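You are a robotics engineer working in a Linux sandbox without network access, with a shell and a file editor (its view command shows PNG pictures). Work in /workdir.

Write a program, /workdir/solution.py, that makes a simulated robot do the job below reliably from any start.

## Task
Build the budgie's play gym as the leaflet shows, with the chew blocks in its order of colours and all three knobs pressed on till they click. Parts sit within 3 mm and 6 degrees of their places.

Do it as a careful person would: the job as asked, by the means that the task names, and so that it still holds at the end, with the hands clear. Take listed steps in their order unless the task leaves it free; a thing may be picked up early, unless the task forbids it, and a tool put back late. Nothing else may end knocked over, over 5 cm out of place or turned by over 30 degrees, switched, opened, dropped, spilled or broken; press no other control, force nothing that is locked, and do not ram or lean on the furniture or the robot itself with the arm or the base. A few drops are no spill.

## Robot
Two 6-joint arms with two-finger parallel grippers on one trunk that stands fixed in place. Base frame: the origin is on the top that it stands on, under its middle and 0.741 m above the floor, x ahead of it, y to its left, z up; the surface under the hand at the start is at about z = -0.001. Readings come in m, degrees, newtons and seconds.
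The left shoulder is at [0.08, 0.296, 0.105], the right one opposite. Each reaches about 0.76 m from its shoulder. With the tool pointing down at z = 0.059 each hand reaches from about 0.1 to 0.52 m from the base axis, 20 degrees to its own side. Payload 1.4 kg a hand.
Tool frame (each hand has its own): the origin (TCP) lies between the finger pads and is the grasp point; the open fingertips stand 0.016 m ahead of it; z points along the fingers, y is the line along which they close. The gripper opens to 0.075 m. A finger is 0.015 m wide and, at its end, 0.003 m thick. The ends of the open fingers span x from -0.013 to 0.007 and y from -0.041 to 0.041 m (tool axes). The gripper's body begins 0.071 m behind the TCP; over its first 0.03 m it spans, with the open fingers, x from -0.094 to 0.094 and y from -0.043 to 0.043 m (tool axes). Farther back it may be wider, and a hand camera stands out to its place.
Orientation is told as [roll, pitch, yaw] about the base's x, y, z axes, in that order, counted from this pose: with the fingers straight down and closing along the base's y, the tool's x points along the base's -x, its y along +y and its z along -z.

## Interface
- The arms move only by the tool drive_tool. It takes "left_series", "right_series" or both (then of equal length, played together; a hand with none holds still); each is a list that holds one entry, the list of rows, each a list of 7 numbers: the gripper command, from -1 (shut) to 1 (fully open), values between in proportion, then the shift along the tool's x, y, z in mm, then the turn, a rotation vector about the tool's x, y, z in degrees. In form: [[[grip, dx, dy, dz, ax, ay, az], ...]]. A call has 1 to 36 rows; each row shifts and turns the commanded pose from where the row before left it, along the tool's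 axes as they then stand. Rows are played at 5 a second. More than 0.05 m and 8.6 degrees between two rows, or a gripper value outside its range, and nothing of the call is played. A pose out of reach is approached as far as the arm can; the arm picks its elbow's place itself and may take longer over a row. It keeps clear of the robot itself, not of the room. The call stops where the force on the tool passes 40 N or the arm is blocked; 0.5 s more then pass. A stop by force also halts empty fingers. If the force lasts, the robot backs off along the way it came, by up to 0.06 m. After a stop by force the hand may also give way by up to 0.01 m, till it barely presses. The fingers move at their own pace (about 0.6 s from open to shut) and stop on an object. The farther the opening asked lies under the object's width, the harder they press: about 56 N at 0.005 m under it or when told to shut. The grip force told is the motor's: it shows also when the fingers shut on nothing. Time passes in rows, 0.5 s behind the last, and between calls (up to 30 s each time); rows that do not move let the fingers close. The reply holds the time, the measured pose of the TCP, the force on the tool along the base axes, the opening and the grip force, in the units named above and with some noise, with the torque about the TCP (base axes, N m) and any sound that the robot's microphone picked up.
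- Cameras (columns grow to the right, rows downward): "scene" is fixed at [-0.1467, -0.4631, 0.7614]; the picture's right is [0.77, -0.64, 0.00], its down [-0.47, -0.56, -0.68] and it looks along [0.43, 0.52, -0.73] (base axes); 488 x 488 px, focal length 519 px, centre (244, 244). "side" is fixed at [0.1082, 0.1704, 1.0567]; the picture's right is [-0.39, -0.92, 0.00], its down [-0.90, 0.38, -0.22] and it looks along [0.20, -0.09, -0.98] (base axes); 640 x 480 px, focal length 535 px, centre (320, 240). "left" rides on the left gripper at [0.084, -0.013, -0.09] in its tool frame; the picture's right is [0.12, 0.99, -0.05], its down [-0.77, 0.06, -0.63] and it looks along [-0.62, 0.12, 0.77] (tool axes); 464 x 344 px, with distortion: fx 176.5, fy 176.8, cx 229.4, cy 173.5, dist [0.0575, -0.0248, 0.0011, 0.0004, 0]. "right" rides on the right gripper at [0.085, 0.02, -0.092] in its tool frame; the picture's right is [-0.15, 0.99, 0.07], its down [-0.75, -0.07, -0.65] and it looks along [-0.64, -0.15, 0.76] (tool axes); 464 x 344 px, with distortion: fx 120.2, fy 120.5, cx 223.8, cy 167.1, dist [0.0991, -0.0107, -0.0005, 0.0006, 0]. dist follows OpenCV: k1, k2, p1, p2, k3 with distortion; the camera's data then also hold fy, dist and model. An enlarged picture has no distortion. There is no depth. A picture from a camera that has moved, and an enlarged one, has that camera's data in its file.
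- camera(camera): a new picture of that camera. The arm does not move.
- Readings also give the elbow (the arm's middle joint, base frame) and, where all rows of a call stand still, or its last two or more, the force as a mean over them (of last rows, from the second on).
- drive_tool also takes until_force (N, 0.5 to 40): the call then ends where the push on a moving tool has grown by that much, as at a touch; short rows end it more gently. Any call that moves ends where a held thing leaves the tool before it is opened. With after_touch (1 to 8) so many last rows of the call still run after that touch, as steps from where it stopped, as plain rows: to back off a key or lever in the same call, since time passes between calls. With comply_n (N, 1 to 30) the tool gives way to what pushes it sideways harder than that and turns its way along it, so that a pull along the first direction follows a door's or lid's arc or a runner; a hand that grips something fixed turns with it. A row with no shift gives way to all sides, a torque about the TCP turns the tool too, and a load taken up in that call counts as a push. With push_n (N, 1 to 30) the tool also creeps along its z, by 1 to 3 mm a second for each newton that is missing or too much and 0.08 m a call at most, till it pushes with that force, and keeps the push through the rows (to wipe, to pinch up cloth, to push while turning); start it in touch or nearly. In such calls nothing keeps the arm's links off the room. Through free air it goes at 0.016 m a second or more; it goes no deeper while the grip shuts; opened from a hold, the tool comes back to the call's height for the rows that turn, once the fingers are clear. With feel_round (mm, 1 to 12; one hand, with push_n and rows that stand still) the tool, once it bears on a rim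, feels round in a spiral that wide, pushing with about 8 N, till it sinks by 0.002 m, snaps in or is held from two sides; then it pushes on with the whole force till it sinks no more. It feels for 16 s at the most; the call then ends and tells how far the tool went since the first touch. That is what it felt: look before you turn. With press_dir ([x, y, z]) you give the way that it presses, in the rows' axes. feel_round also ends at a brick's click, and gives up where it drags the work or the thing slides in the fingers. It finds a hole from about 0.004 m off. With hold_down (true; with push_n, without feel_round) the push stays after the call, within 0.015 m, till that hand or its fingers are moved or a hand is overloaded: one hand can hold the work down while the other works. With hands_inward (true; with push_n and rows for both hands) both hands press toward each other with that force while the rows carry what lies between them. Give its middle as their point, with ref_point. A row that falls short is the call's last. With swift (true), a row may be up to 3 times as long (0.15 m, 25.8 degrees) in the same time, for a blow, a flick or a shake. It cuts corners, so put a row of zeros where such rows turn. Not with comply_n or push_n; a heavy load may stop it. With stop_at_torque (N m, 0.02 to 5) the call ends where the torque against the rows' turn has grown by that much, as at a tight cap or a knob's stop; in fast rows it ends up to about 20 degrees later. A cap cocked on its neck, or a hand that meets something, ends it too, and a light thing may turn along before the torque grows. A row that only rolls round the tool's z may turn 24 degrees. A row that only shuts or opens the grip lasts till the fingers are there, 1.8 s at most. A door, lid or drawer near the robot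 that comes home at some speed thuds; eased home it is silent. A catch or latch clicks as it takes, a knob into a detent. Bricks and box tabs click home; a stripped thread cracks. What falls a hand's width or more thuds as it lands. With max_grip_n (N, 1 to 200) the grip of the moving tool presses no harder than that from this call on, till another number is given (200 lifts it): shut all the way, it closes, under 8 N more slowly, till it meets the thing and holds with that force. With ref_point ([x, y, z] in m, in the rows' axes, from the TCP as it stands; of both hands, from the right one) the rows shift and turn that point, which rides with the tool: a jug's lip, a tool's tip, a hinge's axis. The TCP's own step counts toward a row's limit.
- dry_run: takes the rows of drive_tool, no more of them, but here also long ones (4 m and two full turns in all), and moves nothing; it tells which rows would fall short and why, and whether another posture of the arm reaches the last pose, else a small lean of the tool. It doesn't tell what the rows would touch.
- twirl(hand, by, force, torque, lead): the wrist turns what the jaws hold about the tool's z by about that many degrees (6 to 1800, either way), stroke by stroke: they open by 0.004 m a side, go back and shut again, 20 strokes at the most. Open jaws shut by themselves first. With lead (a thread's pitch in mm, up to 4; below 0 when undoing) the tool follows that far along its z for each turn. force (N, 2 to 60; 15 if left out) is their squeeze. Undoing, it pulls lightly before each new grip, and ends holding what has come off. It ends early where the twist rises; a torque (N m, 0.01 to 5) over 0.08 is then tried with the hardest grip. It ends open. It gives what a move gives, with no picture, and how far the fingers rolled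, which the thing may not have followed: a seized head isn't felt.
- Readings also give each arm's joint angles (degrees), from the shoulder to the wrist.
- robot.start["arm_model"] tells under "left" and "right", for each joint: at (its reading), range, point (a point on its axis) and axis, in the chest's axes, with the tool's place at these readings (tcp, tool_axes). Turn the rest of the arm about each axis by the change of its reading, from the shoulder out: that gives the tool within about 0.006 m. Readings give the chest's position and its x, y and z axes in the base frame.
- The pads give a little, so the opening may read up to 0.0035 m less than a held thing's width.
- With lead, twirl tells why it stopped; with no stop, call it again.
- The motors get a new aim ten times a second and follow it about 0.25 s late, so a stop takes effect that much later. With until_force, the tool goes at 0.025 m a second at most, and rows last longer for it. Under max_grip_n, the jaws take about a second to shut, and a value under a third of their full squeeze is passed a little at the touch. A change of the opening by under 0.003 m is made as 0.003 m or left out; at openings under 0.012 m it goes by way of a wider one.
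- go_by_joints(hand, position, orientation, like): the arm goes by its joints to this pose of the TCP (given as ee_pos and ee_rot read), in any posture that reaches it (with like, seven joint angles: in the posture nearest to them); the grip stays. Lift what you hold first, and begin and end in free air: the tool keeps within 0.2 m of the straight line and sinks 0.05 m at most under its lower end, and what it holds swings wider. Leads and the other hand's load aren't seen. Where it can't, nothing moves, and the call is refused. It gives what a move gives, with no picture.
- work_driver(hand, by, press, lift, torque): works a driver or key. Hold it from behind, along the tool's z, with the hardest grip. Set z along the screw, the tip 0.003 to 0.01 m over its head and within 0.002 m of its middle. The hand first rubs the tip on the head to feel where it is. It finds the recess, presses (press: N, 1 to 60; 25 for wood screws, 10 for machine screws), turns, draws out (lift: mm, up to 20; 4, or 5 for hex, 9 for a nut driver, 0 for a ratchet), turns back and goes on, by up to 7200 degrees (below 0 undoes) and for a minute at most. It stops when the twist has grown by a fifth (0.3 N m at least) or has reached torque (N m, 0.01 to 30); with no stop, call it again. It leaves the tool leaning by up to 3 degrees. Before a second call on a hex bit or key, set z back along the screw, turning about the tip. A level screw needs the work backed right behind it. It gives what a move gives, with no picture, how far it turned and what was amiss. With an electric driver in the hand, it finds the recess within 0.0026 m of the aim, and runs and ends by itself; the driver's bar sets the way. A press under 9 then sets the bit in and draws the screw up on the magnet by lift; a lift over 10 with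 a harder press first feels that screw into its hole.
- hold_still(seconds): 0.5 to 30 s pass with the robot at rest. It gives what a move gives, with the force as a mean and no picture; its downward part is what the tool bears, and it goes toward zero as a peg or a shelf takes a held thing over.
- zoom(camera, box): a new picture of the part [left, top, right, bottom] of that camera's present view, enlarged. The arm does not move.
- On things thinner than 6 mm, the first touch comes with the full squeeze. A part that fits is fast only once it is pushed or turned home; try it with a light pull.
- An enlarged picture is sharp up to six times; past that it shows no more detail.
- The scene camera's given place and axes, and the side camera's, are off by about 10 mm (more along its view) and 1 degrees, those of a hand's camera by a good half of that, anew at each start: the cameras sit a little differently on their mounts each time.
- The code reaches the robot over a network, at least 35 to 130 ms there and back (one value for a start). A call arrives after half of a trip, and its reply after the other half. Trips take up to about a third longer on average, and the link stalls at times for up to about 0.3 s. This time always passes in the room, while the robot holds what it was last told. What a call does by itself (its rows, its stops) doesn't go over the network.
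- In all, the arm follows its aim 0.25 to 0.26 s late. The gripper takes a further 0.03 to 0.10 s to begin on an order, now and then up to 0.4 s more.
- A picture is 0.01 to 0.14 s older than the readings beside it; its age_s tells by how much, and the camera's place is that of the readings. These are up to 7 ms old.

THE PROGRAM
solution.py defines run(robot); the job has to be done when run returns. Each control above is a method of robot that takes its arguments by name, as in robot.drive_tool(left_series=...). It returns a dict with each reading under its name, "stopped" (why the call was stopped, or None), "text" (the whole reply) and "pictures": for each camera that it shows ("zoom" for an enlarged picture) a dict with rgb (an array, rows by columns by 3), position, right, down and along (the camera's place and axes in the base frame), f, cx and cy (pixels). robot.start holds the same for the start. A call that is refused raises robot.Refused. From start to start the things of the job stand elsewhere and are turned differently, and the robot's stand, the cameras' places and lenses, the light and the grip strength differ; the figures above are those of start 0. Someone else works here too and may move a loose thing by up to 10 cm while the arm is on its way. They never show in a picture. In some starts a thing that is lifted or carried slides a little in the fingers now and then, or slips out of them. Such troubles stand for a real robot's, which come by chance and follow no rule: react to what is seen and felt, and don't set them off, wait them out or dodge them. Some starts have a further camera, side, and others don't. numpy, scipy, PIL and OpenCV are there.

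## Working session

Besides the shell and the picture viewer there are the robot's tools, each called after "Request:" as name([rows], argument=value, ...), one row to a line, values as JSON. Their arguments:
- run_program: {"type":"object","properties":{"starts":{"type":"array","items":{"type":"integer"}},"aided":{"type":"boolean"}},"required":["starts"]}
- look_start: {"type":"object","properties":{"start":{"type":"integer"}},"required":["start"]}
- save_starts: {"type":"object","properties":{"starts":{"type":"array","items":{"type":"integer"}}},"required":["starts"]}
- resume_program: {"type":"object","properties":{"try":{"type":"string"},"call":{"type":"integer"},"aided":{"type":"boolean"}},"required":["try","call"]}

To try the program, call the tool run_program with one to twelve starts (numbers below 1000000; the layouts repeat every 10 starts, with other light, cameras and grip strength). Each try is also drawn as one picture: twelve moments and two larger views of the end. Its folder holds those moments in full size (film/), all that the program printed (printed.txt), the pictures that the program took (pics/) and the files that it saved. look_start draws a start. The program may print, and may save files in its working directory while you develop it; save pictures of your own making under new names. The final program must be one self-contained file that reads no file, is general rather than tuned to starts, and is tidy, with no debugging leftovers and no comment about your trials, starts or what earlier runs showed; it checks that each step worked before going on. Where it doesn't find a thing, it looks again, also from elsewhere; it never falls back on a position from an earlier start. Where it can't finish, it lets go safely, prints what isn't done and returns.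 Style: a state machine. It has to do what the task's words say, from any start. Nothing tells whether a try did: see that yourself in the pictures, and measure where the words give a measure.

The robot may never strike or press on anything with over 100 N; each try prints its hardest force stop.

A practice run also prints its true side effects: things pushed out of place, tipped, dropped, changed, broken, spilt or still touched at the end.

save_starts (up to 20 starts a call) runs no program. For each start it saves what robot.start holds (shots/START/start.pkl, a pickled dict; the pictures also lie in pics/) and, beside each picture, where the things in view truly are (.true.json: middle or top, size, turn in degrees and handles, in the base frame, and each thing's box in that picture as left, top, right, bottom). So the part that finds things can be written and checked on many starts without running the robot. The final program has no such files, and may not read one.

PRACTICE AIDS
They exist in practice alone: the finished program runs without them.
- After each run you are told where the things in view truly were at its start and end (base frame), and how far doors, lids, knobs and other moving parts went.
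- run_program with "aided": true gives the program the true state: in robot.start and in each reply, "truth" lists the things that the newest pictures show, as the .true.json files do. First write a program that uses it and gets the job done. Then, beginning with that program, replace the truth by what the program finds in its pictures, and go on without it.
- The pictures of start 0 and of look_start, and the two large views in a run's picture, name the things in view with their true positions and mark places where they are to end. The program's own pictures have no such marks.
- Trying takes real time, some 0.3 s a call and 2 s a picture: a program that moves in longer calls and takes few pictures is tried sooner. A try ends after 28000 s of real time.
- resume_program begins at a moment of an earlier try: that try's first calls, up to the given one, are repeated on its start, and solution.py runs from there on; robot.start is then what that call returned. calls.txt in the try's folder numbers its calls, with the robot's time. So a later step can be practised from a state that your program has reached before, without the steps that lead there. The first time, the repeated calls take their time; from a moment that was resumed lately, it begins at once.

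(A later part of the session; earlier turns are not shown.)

```bash
cd /workdir && cat src/g_space.py src/h_eyes.py
```

```text
# ---------------------------------------------------------------- what stands where, and the ways between

UNSEEN = [Body("unseen", Shape([box_piece((x, 1000), (-1000, 1000), (-50, z))]), UPRIGHT)
          for x, z in ((-100, 70), (290, 115), (370, 215), (500, 290))]
FIXTURES = [Body("pole", POLE, UPRIGHT)] + [Body("foot", ARM_FOOT, pose(ARM_BASE[hand])) for hand in HANDS]
JOINT_REACH = np.array([0.35, 0.35, 0.3, 0.22, 0.18, 0.1])


def posture(hand, bearing, radius, height, lean):
    """Joint angles for a tool that leans outward; the bearing counts away from the other arm."""
    base = pose(ARM_BASE[hand] * [1, 1, 0], np.sign(ARM_BASE[hand][1]) * bearing * DEG * Z)
    return joints_for(hand, base @ pose((radius, 0, height), (180 - lean) * DEG * Y))


class World:
    def __init__(self, rig, arms):
        self.rig, self.arms = rig, arms
        self.things = [Thing(name, colour) for name, colour in THINGS]
        self.board, self.rack, self.leaflet, self.ball, *self.parts = self.things
        self.rescale()

    def rescale(self):
        """Gives the things the kit's size as now known."""
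        kinds, self.scale = kit(self.rig.scale), self.rig.scale
        for thing in self.things:
            thing.kind, thing.shape = kinds[thing.name], kinds[thing.name].shape

    def on(self, base, *place):
        """The pose at a place on the board or rack, given in the kit's nominal millimetres."""
        return base.T @ pose(np.multiply(place, self.scale * MM))

    def named(self, name):
        return [part for part in self.parts if part.name == name]

    def riders(self, base):
        return [part for part in self.parts if part.base is base]

    def standing(self, but=()):
        """The things that are found and not in a hand."""
        away = [*but, *(arm.held for arm in self.arms.values())]
        return [thing for thing in self.things if thing.T is not None and thing not in away]

    def other(self, arm):
        return next(other for other in self.arms.values() if other is not arm)

    def obstacles(self, but=()):
        return self.standing(but) + FIXTURES + (UNSEEN if self.rack.T is None or self.leaflet.T is None else [])

    def gaps(self, arm, q, width, obstacles, laden=False):
        """For each set of joint angles, the hand's distance from the nearest obstacle and its height over the table."""
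        centres, radii, apart = arm.balls(q, width, laden)
        from_pole = norm(centres[..., :2]) - np.interp(centres[..., 2], (0.12, 0.15), (0.072, 0.042))
        gaps = np.min([apart - 0.012, norm(centres - ARM_BASE[arm.hand] - 0.02 * Z) - 0.085, from_pole], 0) - radii
        for body in obstacles:
            local = apply(inverse(body.T), centres)
            near = np.maximum(local - body.shape.high, body.shape.low - local).max(-1) - radii < 0.04
            if near.any():
                gaps[near] = np.minimum(gaps[near], body.shape.distance(local[near]) - radii[near.nonzero()[1]] - body.margin)
        return np.minimum(gaps.min(1), 0.04), (centres[..., 2] - radii).min(1) - self.rig.table

    def route(self, arm, goal):
        """A fine path of joint angles to the goal that keeps clear of everything, the more so away from its ends."""
        ends, obstacles = np.array([arm.q, goal]), self.obstacles() + self.other(arm).bodies()
        end_gaps = np.array(self.gaps(arm, ends, arm.width, obstacles, True))

        def clear(q, care):
            away = norm((q[:, None] - ends) * JOINT_REACH)
            needed = np.minimum((end_gaps[:, None] - 1.5 * MM / care ** 0.5 + 0.25 * care ** 2 * away).min(2), care * np.array([[0.025], [0.08]]))
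            return (np.array(self.gaps(arm, q, arm.width, obstacles, True)) >= needed).all(0)

        def leg(a, b):
            return np.linspace(a, b, 3 + int(norm((a - b) * JOINT_REACH) / 0.008))

        for care in (1.0, 0.65, 0.35, 0.12):
            seeds = np.repeat(np.linspace(*ends, 5), 60, 0)
            seeds += CHANCE.uniform(0.05, 1, (300, 1)) * (CHANCE.normal(size=(300, 6)) * [12, 14, 14, 14, 14, 14] - [0, 20, 5, 0, 0, 0]) * DEG
            seeds = np.vstack([seeds, *(posture(arm.hand, bearing, 0.2, 0.3, 40) for bearing in range(-60, 61, 20))])
            seeds = np.clip(seeds, JOINT_LOW + 3 * DEG, JOINT_HIGH - 3 * DEG)
            seeds = seeds[arm.room(seeds) > 1.5 * DEG]
            nodes = np.vstack([ends, seeds[clear(seeds, care)]])
            lengths, checked = norm((nodes[:, None] - nodes) * JOINT_REACH) + 0.04, set()
            for _ in range(120):
                before, stops = dijkstra(lengths, indices=1, return_predecessors=True)[1], [0]
                while before[stops[-1]] >= 0:
                    stops.append(before[stops[-1]])
                for a, b in zip(stops, stops[1:]):
                    if (a, b) not in checked and not clear(leg(nodes[a], nodes[b]), care).all():
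                        lengths[a, b] = lengths[b, a] = np.inf
                        lengths[[a, b]] += 0.03
                        break
                    checked.add((a, b))
                else:
                    if stops[-1] == 1:
                        return np.vstack([leg(nodes[a], nodes[b]) for a, b in zip(stops, stops[1:])])
                    break
        raise Setback("there is no clear way for the arm")

    def travel(self, arm, goal, speed=0.2):
        if norm((arm.q - goal) * JOINT_REACH) > 0.012:
            arm.follow(arm.paced(self.route(arm, goal), speed))

    def park(self, arm):
        self.travel(arm, posture(arm.hand, 30, 0.18, 0.3, 42))

    def go(self, arm, goal, speed=0.2):
        self.park(self.other(arm))
        self.travel(arm, goal, speed)


# ---------------------------------------------------------------- finding things

CUBE = corners((-1, 1), (-1, 1), (-1, 1))
FOUND = 0.62  # the share of its outline that a thing must show
FOUND_BY_NAME = {"board": 0.76, "rack": 0.4, "leaflet": 0.7}
# Where each of the two steps with blocks shows its lower and its upper block on the page: in its list and in its picture.
PRINTED_BLOCKS = ((((191, 260), (185.5, 225.5)), ((163.5, 260), (185.5, 238))),
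                  (((-132.5, 172), (-138, 140.5)), ((-160, 172), (-138, 152.5))))


def within_reach(points):
    return (points[..., 0] > -0.06) & (np.hypot(points[..., 0] - 0.06, np.abs(points[..., 1]) - 0.3) < 0.7)


class Eyes:
    def __init__(self, robot, world):
        self.robot, self.world, self.rig, self.arms = robot, world, world.rig, world.arms
        self.lenses = robot.start["pictures"]
        self.fixed = [camera for camera in FIXED_CAMERAS if camera in self.lenses]
        self.frames = {camera: Frame(None) for camera in self.lenses}

    def raw_pixels(self, camera, seen):
        """Where points, given in a camera's frame, lie in its plain picture, from 0 to 1."""
        lens = self.lenses[camera]
        flat = seen[..., :2] / np.maximum(seen[..., 2:], norm(seen[..., :2])[..., None] / 2.2)
        k1, k2 = lens.get("dist", (0, 0))[:2]
        square = (flat ** 2).sum(-1, keepdims=True)
        return (flat * np.maximum(1 + k1 * square + k2 * square ** 2, 0.85) * lens["f"] + [lens["cx"], lens["cy"]]) / lens["rgb"].shape[1::-1]

    def snap(self, camera, points=None, pad=0.0):
        """A new picture, enlarged to the points with so much room around them."""
        frame, arm, size = self.frames[camera], self.arms.get(camera), self.lenses[camera]["rgb"].shape[1::-1]
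        frame.T, mount = (arm.T, arm.mount) if arm else (self.rig.true_pose(camera, camera_pose(self.lenses[camera])), UPRIGHT)
        middle, half = np.full(2, 0.5), 0.5
        if points is not None:
            around = (np.reshape(points, (-1, 1, 3)) + pad * unit(CUBE)).reshape(-1, 3)
            pixels = np.clip(self.raw_pixels(camera, apply(inverse(frame.T @ mount), around)), 0, 1)
            half = max(np.ptp(pixels, axis=0).max() / 2, 1 / 12)
            middle = np.clip((pixels.min(0) + pixels.max(0)) / 2, half, 1 - half)
        box = np.rint(np.r_[(middle - half) * size, (middle + half) * size]).astype(int)
        picture = self.robot.zoom(camera=camera, box=box.tolist())["pictures"]["zoom"]
        if arm:
            arm.reading = joints_for(camera, camera_pose(picture) @ inverse(arm.told_mount))
            frame.T = arm.T
        blockers = [body for other in self.arms.values() for body in (other.gripper(other.T) if other is arm else other.bodies())]
        return View(picture, frame, mount, blockers + FIXTURES)

    def sighting_poses(self, arm, points, normal=Z, count=1500):
        """Free postures of an arm, and how well its camera would see each point of a surface from each."""
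        low, high = np.array([[-100, -45, 55, 30, -35, -80], [100, 45, 150, 84, 35, 80]]) * DEG
        q = CHANCE.uniform(low, high, (8 * count, 6))
        T = tool_pose(arm.hand, q)
        q = q[(T[:, 2, 2] < -0.7) & (T[:, 2, 3] > 0.09) & (T[:, 2, 3] < 0.32) & (T[:, 0, 3] > 0.03) & (np.abs(T[:, 1, 3]) < 0.5)][:count]
        cameras = tool_pose(arm.hand, q) @ arm.mount
        seen = apply(inverse(cameras), points)
        shown = (np.abs(self.raw_pixels(arm.hand, seen) - 0.5) < 0.44).all(-1) & (seen[..., 1] < 0.02 * seen[..., 2])
        sight = shown * np.minimum(0.36 / norm(seen), 1) ** 2 * np.clip(unit(cameras[:, None, :3, 3] - points) @ normal / 0.65, 0, 1) ** 2
        useful = np.argsort(-sight.sum(1))[:count // 2]
        gaps, heights = self.world.gaps(arm, q[useful], arm.width, self.world.obstacles())
        free = useful[(gaps > 0.035) & (heights > 0.08)]
        return q[free], sight[free]

    def face(self, points, weights=None, arms=None, normal=Z):
        """Takes a hand's camera to where it sees most of the points, and returns that camera."""
        weights, offers = np.ones(len(points)) if weights is None else weights, []
        for arm in arms or self.arms.values():
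            postures, sight = self.sighting_poses(arm, points, normal)
            ease = 1 / (1 + 0.3 * norm((postures - arm.q) * JOINT_REACH))
            for i in np.argsort(-sight @ weights * ease)[:60:5]:
                eye = (tool_pose(arm.hand, postures[i]) @ arm.mount)[:3, 3]
                hidden = hidden_by(self.world.standing() + FIXTURES, eye, points + 0.01 * unit(eye - points))
                offers.append((sight[i] * ~hidden @ weights * ease[i], arm, postures[i]))
        _, arm, q = max(offers, key=lambda offer: offer[0])
        self.world.go(arm, q)
        return arm.hand

    def spots(self, view, thing):
        """Places where the picture shows a patch of the thing's colour and size that nothing known accounts for."""
        mask, eye, board = view.mask(thing.colour or "wood").copy(), view.T[:3, 3], self.world.board
        rows, columns = mask.nonzero()
        height = apply(thing.kind.rests[0], thing.kind.anchor)[2]
        ground = view.on_level(np.c_[columns, rows], self.rig.table + min(height, 0.02))
        known = self.world.standing([thing] if thing.colour in ("wood", "rack", None) else [thing, board])
        taken = ~within_reach(ground) | (ground[:, 0] < (0.3 if thing is self.world.leaflet else -1))
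        taken[~taken] = hidden_by(known + view.blockers, eye, ground[~taken], extra=3 * MM)
        mask[rows[taken], columns[taken]] = 0
        _, _, stats, middles = cv2.connectedComponentsWithStats(cv2.morphologyEx(mask, cv2.MORPH_CLOSE, np.ones((3, 3), np.uint8)))
        places = view.on_level(middles[1:], self.rig.table + height)
        if board.T is not None and thing in self.world.parts:
            raised = view.on_level(middles[1:], self.rig.table + board.shape.high[2] + height)
            places = np.where(board.shape.distance(apply(inverse(board.T), raised - height * Z))[:, None] < 4 * MM, raised, places)
        sizes = np.log(stats[1:, cv2.CC_STAT_AREA] * (apply(inverse(view.T), places)[:, 2] / view.f) ** 2 / thing.kind.patch)
        return [places[i] - height * Z for i in np.argsort(np.abs(sizes))[:5] if -1.9 < sizes[i] < 1.3 and stats[1 + i, cv2.CC_STAT_AREA] > 8]

    def identify(self, camera, thing, spot, rests):
        """Fits the thing in every turn near a spot. It stays in the best, if that is good enough."""
        view = self.snap(camera, spot, norm(thing.kind.mark.points - thing.kind.anchor).max() + 0.03)
        ray, unsure = unit(spot - view.T[:3, 3]), 1 if self.rig.sightings else 8
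        yaws = [-0.5, -0.25, 0, 0.25, 0.5] if thing is self.world.leaflet else np.arange(12) * 30 * DEG
        others, best = self.world.standing(), (-1, None)
        mark = Body("mark", thing.kind.mark, colour=thing.colour or "wood")
        for rest in rests:
            level = inverse(rest) @ pose(apply(rest, thing.kind.anchor))
            sway = (unsure ** 0.5 / 2,) * 2
            wide, close = leeway(np.r_[1, 1, 0] * (2 + 130 * mark.shape.radius), (*sway, 11), level), leeway(3, (*sway, 3), level)
            turned = [pose(spot, yaw * Z) @ rest for yaw in yaws]
            for starts in (turned[:6], turned[-6:], None):
                if starts is None:
                    middle = apply(best[1], thing.shape.middle)
                    starts = [pose(middle, np.pi * Z) @ shifted(best[1], -middle)]
                search([(view, mark)], mark, starts, wide / (1 if len(starts) > 1 else 3), others, depth=3 * unsure * MM * ray)
                close[:3, 2] = 4 * unsure * MM * ray @ mark.T[:3, :3]
                share = Fit([(view, mark)], [Link(mark, close)], others).share(mark) * min(outline(view, mark, others).shown / 0.65, 1)
                best = max(best, (share, mark.T), key=lambda entry: entry[0])
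                if best[0] > 0.85:
                    break
        thing.T = best[1] if best[0] > FOUND_BY_NAME.get(thing.name, FOUND) else None
        if thing.T is not None and thing is self.world.rack:
            self.take_in_rack(self.snap(camera, [thing.middle, thing.middle + 0.1 * Z], 0.14))
        elif thing.T is not None and thing is self.world.leaflet:
            self.take_in_leaflet(self.snap(camera, thing.box))
        return thing.T is not None

    def take_in_leaflet(self, view):
        """Makes sure that the whole sheet stands where one of its pictures was found."""
        leaflet, others = self.world.leaflet, self.world.standing()
        room = leeway(2, (0.3, 0.3, 3), pose(leaflet.kind.anchor))
        search([(view, leaflet)], leaflet, [leaflet.T], room, others)
        share = Fit([(view, leaflet)], [Link(leaflet, 2 * room)], others, (0.2, 0.1, 0)).share(leaflet)
        if share < 0.5 or unit(view.T[:3, 3] - leaflet.middle) @ (leaflet.T @ PAGE)[:3, 2] < 0.35:
            leaflet.T = None

    def read_step(self, places):
        """How well each pair of colours, lower by upper, matches the four blocks printed in one step of the leaflet."""
        leaflet, (u, v) = self.world.leaflet, np.rint(np.mean(places, (0, 1))) - 45
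        page = apply(leaflet.T, apply(PAGE, corners(u + np.arange(91), v + np.arange(91), [0])) * self.world.scale * MM).reshape(91, 91, 3)
        view = self.snap(self.face(page[15::30, 15::30].reshape(-1, 3), normal=(leaflet.T @ PAGE)[:3, 2]), page[::90, ::90])
        masks = np.array([cv2.blur(sample(view.mask(colour), view.project(page)).astype(float), (9, 9)) for colour in BLOCK_COLOURS])
        lower, upper = (np.prod([masks[:, i - 20:i + 21, j - 20:j + 21] + 0.05 for i, j in np.rint(np.subtract(pair, (u, v))).astype(int)], 0)
                        for pair in places)
        return (lower[:, None] * upper).max((2, 3)) ** 0.25

    def read_order(self):
        """The blocks' colours from the bottom up."""
        orders, scores = np.array(list(itertools.permutations(range(4)))), 0
        for _ in range(5):
            first, second = (self.read_step(places) for places in PRINTED_BLOCKS)
            scores += first[orders[:, 0], orders[:, 1]] + second[orders[:, 2], orders[:, 3]]
            log('READ',np.sort(first.ravel())[-2:],np.sort(second.ravel())[-2:],np.sort(scores)[-2:])
            if np.diff(np.sort(scores))[-1] > 0.18:
                return [BLOCK_COLOURS[i] for i in orders[scores.argmax()]]
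        raise Setback("the leaflet's order of colours could not be read")

    def scan(self, camera, wanted, thorough=False):
        """Looks for the wanted things in one camera's present view, and returns that view."""
        view, absent = self.snap(camera), set()
        for thing in wanted:
            if thing.T is None and (thing.name, thing.colour) not in absent:
                if not any(self.identify(camera, thing, spot, thing.kind.rests[:None if thorough else 1]) for spot in self.spots(view, thing)):
                    absent.add((thing.name, thing.colour))
        return view

    def find(self, wanted, near=None, thorough=False, looks=12):
        """Looks with the fixed cameras, then with the hands' from ever new places, till all wanted things are found."""
        grid = corners(np.arange(0, 0.75, 0.05), np.arange(-0.8, 0.7, 0.05), [self.rig.table + 0.02])
        grid = grid[within_reach(grid)]
        hope = np.exp(-norm(grid - (0.3 * X if near is None else near)) / (0.5 if near is None else 0.1))
        fixed = [camera for camera in self.fixed if camera in self.rig.sightings or not self.rig.sightings]
        for look in range(-len(fixed), looks):
            if all(thing.T is not None for thing in wanted):
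                break
            view = self.scan(fixed[look] if look < 0 else self.face(grid, hope), [*wanted, self.world.ball], thorough or look > 5)
            seen = view.inside(view.project(grid), 15) & ~hidden_by(view.blockers + self.world.standing(), view.T[:3, 3], grid, extra=0.015)
            hope[seen] *= np.interp(unit(view.T[:3, 3] - grid[seen])[:, 2], (0.3, 0.6), (0.9, 0.1))
        missing = [thing.name for thing in wanted if thing.T is None]
        if missing:
            raise Setback("not found: " + ", ".join(missing))

    def take_in_rack(self, view):
        """Finds which way round the rack stands and which post is in which of its holes."""
        world, rack = self.world, self.world.rack
        sides, tall, (short,) = world.named("ladder side"), world.named("swing post"), world.named("chew post")
        group, first, best = [rack, *sides, *tall, short], rack.T, (FOUND, [None] * 6)
        for quarter, hole in itertools.product(turns(Z, 4), range(3)):
            rack.T = first @ quarter
            for part, place in zip(sides + tall[:hole] + [short] + tall[hole:], RACK_SLOTS + RACK_HOLES):
                part.T = world.on(rack, *place)
            links = [Link(rack, leeway(4, (0.5, 0.5, 2)))] + [Link(part, leeway((0.8, 0.8, 0.3), 0.4), rack) for part in group[1:]]
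            fit = Fit([(view, body) for body in group], links, world.standing(), (1.5, 0.5, 0))
            shares = [fit.share(body) for body in group]
            best = max(best, (0.7 * np.mean(shares) + 0.3 * min(shares), [body.T for body in group]), key=lambda entry: entry[0])
        for body, T in zip(group, best[1]):
            body.T, body.base = T, None if T is None or body is rack else rack
        return rack.T is not None

    def calibrate_mount(self, arm):
        """Finds where the camera sits on the hand from how it sees the fingers."""
        camera, pairs = Frame(arm.told_mount), []
        for opening in (0.016, 0.04, WIDE_OPEN):
            arm.grip(opening)
            reach = arm.width / 2 + 0.025
            view = self.snap(arm.hand, apply(arm.T, corners((-0.03, 0.015), (-reach, reach), (-0.035, 0.03))))
            view.frame, view.mount, view.blockers = camera, UPRIGHT, arm.gripper(UPRIGHT)
            pairs += [(view, finger) for finger in view.blockers[:2]]
        search(pairs, camera, [camera.T], leeway(6, 0))
        fit = Fit(pairs, [Link(camera, leeway(30, 0.5), mean=arm.told_mount)], stages=(0.06, 0.03, 0.015, 0.005, 0))
        good = np.mean([fit.share(finger) for _, finger in pairs]) > FOUND
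        arm.mount = camera.T if good else arm.mount
        return good

    def sight_board(self, camera):
        """Measures the board from where a camera now is, for the calibration."""
        board, arm = self.world.board, self.arms.get(camera)
        expected, view = board.T, self.snap(camera, board.box, 0.02 if camera in self.rig.sightings else 0.06)
        swings = [UPRIGHT, *(pose(turn=T[:3, 0] * 5 * DEG) for T in turns(Z, 6) if arm and camera not in self.rig.sightings)]
        starts = view.T @ np.array(swings) @ inverse(view.mount)
        search([(view, board)], view.frame, starts, leeway((8, 8, 14), (1.7, 1.7, 3) if arm else 1.2, view.mount), self.world.standing(), 1000)
        if arm:
            view.blockers += arm.gripper(view.frame.T)
        fit = Fit([(view, board)], [Link(board, leeway(30, 10))], self.world.standing(), (0.2, 0.1, 0.05, 0.02, 0))
        good = fit.share(board) > FOUND_BY_NAME["board"] and fit.doubt(board, board.shape.middle) < 2 * MM
        if good:
            told = arm.reading if arm else camera_pose(self.lenses[camera])
            self.rig.add(camera, told, view.frame.T, board.T, fit.covariance, self.world.scale, view.mount[:3, 3])
        board.T = self.rig.board if good else expected

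    def calibrate_arm(self, arm, count):
        """Sights the board from postures that differ as much as they can."""
        board = self.world.board
        postures, sight = self.sighting_poses(arm, (board.box[1::2] + board.middle) / 2, count=3000)
        postures = postures[np.argsort(-sight.sum(1))[:max(len(postures) // 3, 20)]]
        visited = [told for told, *_ in self.rig.sightings.get(arm.hand, [])] + [arm.q]
        chosen = []
        for _ in range(count):
            chosen.append(postures[norm(postures[:, None] - np.array(visited + chosen)).min(1).argmax()])
        while chosen:
            self.world.go(arm, chosen.pop(norm((np.array(chosen) - arm.q) * JOINT_REACH).argmin()))
            self.sight_board(arm.hand)
```

```bash
cd /workdir && cat src/i_plan.py src/z_job.py cmp.py fl.sh m.sh mont.py; ls runs runs/015_start131 start0/pics
```

```text
# ---------------------------------------------------------------- planning grips

STANDOFF = 0.035
PICK_SLACK, RELEASE_SLACK = 0.014, 0.008


@dataclass
class Berth:
    """Where a part is taken from or put: the poses that will do there, at what cost, how far it has to
    be lifted to come free, and how hard it has to be pressed in."""
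    poses: np.ndarray
    rise: float
    push: float = 0.0
    costs: np.ndarray = 0.0
    hosts: tuple = ()


@dataclass
class Plan:
    cost: float
    arm: Arm = None
    part: Thing = None
    grip: Grip = None
    hold: np.ndarray = None
    stopover: np.ndarray = None


def leaning_on(hand, q, point, force):
    """The change of the commanded joints that makes a resting hand press with a force at a point."""
    _, points, axes = arm_chain(hand, q)
    return joint_torques(points, axes, point, force) / STIFFNESS


class Planner:
    def __init__(self, world):
        self.world = world

    def berth_of(self, part, T=None):
        rise = 0.035 if T is None and part.base else 0.02
        return Berth((part.T if T is None else T) @ part.kind.symmetries, rise)

    def rate(self, arm, part, berth, holds, widths, slack):
        """What it costs to have the part in each pose of the berth (columns) with each hold (rows)."""
        tools = products(berth.poses, inverse(holds))
        placed, widths = np.repeat(berth.poses, len(holds), 0), np.tile(widths, len(berth.poses))
        stages = np.array([tools, tools @ pose(-0.025 * Z), shifted(tools, berth.rise * Z)])
        q = joints_for(arm.hand, stages)
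        costs, live = np.full(len(tools), np.inf), np.flatnonzero((joint_room(q).min(0) > -3 * DEG) & (tools[:, 2, 2] < 0.1))
        if len(live):
            q, widths = q[:, live], widths[live]
            pressing = q[0] + leaning_on(arm.hand, q[0], tools[live, :3, 3], -berth.push * Z)
            room = arm.room(np.array([*q, pressing])).min(0) / DEG
            obstacles = self.world.obstacles([part, *berth.hosts])
            gaps, heights = self.world.gaps(arm, q.reshape(-1, 6), np.r_[widths + slack, widths + slack, widths], obstacles)
            gap = np.minimum(gaps, heights + 5 * MM).reshape(3, -1).min(0)
            centres, radii, _ = arm.balls(q[0], widths + 2 * PICK_SLACK)
            for body, T in ((part, placed[live]), *((host, host.T) for host in berth.hosts)):
                gap = np.minimum(gap, (body.shape.distance(apply(inverse(T), centres)) - radii).min(1) + (body is not part) * 4 * MM)
            costs[live] = np.where((room > 1) & (gap > 0.5 * MM), 3 * np.exp(-np.abs(room) / 6) + 6 * np.exp(-np.abs(gap) / (3 * MM))
                                   + 0.8 * q[0, :, 4] ** 2 + 0.15 * q[0, :, 5] ** 2 + np.exp((30 - q[0, :, 2] / DEG) / 20), np.inf)
        return costs.reshape(len(berth.poses), -1).T + berth.costs

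    def table(self, part, berth, slack):
        """For each arm, the cost of each grip in each pose of the berth."""
        holds, widths = inverse(np.array([grip.T for grip in part.kind.grips])), np.array([grip.width for grip in part.kind.grips])
        return np.array([self.rate(arm, part, berth, holds, widths, slack) for arm in self.world.arms.values()])

    def plan(self, part, berth, shun):
        """The cheapest way to get a part to its berth: at once, or by way of a free place on the table."""
        start = self.berth_of(part)
        own = np.array([grip.cost for grip in part.kind.grips])
        picks = self.table(part, start, PICK_SLACK) + own[:, None]
        picks += CHANCE.uniform(0, shun, picks.shape[:2])[..., None] + CHANCE.uniform(0, shun, picks.shape)
        puts = self.table(part, berth, RELEASE_SLACK).min(2)

        def best(onward, stopover=None):
            total = picks + onward[..., None]
            a, g, k = np.unravel_index(total.argmin(), total.shape)
            grip = part.kind.grips[g]
            return Plan(total[a, g, k], self.world.arms[HANDS[a]], part, grip, inverse(start.poses[k] @ grip.T) @ part.T, stopover)

        plans = [best(puts)]
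        if plans[0].cost > 7 and np.isfinite(picks).any():
            for T in self.free_places(part):
                there = self.table(part, self.berth_of(part, T), PICK_SLACK).min(2)
                plans.append(best(there + 3 + min((there + own + puts).min(), 40 - 10 * T[2, :3] @ berth.poses[0][2, :3]), T))
                if len(plans) > 12 and min(plan.cost for plan in plans) < 6 + len(plans) / 3:
                    break
        return min(plans, key=lambda plan: plan.cost)

    def free_places(self, part, count=60):
        """Poses in which the part could lie on the table, well clear of everything."""
        spots = np.c_[CHANCE.uniform(0.12, 0.52, 3000), CHANCE.normal(0, 0.16, 3000), np.full(3000, self.world.rig.table)]
        poses = nudges(np.c_[spots, np.outer(CHANCE.uniform(-np.pi, np.pi, 3000), Z)])
        rests = [T for T in part.kind.rests if T[2, 2] > -0.5]
        poses = poses @ np.array(rests)[np.maximum(CHANCE.integers(-1, len(rests), 3000), 0)]
        points = apply(poses, part.shape.skin[::1 + len(part.shape.skin) // 30])
        gaps = np.min([body.shape.distance(apply(inverse(body.T), points)).min(1) for body in self.world.obstacles([part])], 0)
        return poses[gaps > 0.025][:count]


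class Job:
    def __init__(self, robot):
        self.rig = Rig()
        self.arms = {hand: Arm(robot, hand, self.rig) for hand in HANDS}
        self.world = World(self.rig, self.arms)
        self.eyes = Eyes(robot, self.world)

    def wake(self):
        """Draws the hands back and finds how their cameras sit."""
        for arm in self.arms.values():
            bearing = arm.q[0] / DEG * np.sign(ARM_BASE[arm.hand][1])
            drawn_back = posture(arm.hand, bearing, 0.2, max(arm.T[2, 3], 0.17), 8)
            arm.follow(arm.paced(np.linspace(arm.q, drawn_back, 30), 0.15))
        for arm in self.arms.values():
            for bearing in (20, -20, 55):
                self.world.travel(arm, posture(arm.hand, bearing, 0.17, 0.13, -12))
                if self.eyes.calibrate_mount(arm):
                    break
            self.world.park(arm)

    def calibrate(self):
        world, eyes = self.world, self.eyes
        for count in (6, 6):
            eyes.find([world.board])
            for arm in self.arms.values():
                for camera in eyes.fixed:
                    eyes.sight_board(camera)
                eyes.calibrate_arm(arm, count)
                world.park(arm)
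            world.rescale()
            eyes.find([world.rack, world.leaflet], near=0.5 * X)
        self.order = eyes.read_order()
        for arm in self.arms.values():
            world.park(arm)
        eyes.find(world.parts)
exec(open('/workdir/lib.py').read())
import glob
NM={'play gym board':'board','top beam':'beam','yellow swing':'swing','ladder rung':'rung','treat cup':'cup'}
for d in sorted(glob.glob(f'runs/{sys.argv[1]}_*')):
    try: st,truth=pickle.load(open(d+'/out.pkl','rb'))[:2]
    except Exception as e: print(d,e);continue
    n=d.split('start')[-1]
    if truth is None: truth=json.load(open(f'shots/{n}/pics/000_scene.true.json'));truth=truth if isinstance(truth,list) else truth['things']
    K=kit(st['scale']);o=[]
    for t in truth:
        nm=NM.get(t['name'],t['name']);col=None
        if 'chew block' in nm: col=nm.split()[0];nm='block'
        c=[apply(T,K[a].shape.middle)-t['centre'] for a,b,T,_ in st['things'] if a==nm and T is not None and col in(None,b)]
        if not c: o.append(nm+' MISSING');continue
        e=min(c,key=norm)*1e3
        if norm(e)>3.5: o.append('%s %s'%(nm,e.round(0)))
        if nm=='board': o.append('B%s s %.3f/%.3f'%(e.round(1),st['scale'],t['size'][0]/.28))
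    print(n,'; '.join(o),[a for a,b,T,_ in st['things'] if T is None])
for d in runs/$1_*; do echo == $d; grep -E " fit " $d/log.txt | awk '{printf "%s:%s%s ", $4,substr($6,1,2),substr($NF,3)}'; echo; done
#!/bin/bash
# m.sh run cols scale ids...
r=$1;c=$2;s=$3;shift 3;f=""
for i in "$@"; do f="$f $(ls runs/$r/fits/$(printf %04d $i)_*.jpg)"; done
python3 -c "
import sys;from mont import mont
mont(sys.argv[1:],'v/a.png',$c,$s,False)" $f
import sys,cv2,numpy as np
def mont(files,out,cols=3,scale=1.0,label=True):
    ims=[cv2.imread(f) if isinstance(f,str) else f for f in files]
    ims=[cv2.resize(i,None,fx=scale,fy=scale,interpolation=cv2.INTER_CUBIC if scale>1 else cv2.INTER_AREA) for i in ims]
    h=max(i.shape[0] for i in ims);w=max(i.shape[1] for i in ims)
    rows=(len(ims)+cols-1)//cols
    M=np.zeros((rows*h,cols*w,3),np.uint8)
    for k,i in enumerate(ims):
        r,c=divmod(k,cols)
        M[r*h:r*h+i.shape[0],c*w:c*w+i.shape[1]]=i
        if label and isinstance(files[k],str): cv2.putText(M,files[k][-34:],(c*w+3,r*h+12),0,0.42,(0,255,255),1)
    cv2.imwrite(out,M)
if __name__=='__main__':
    mont(sys.argv[4:],sys.argv[1],int(sys.argv[2]),float(sys.argv[3]))
runs:
002_start1
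003_start3
004_start14
004_start3
005_start3
006_start12
006_start2
006_start22
007_start22
009_start120
009_start121
009_start122
009_start123
009_start124
009_start125
009_start126
009_start127
009_start128
009_start129
010_start124
011_start120
011_start121
012_start120
012_start121
012_start122
012_start123
012_start124
012_start125
012_start126
012_start127
012_start128
012_start129
013_start121
013_start122
013_start123
013_start124
013_start125
014_start122
014_start125
015_start130
015_start131

runs/015_start131:
calls.txt
film
film.png
fits
log.txt
out.pkl
pics
printed.txt
solution.py

start0/pics:
000_left.json
000_left.png
000_right.json
000_right.png
000_scene.json
000_scene.png
000_side.json
000_side.png
```

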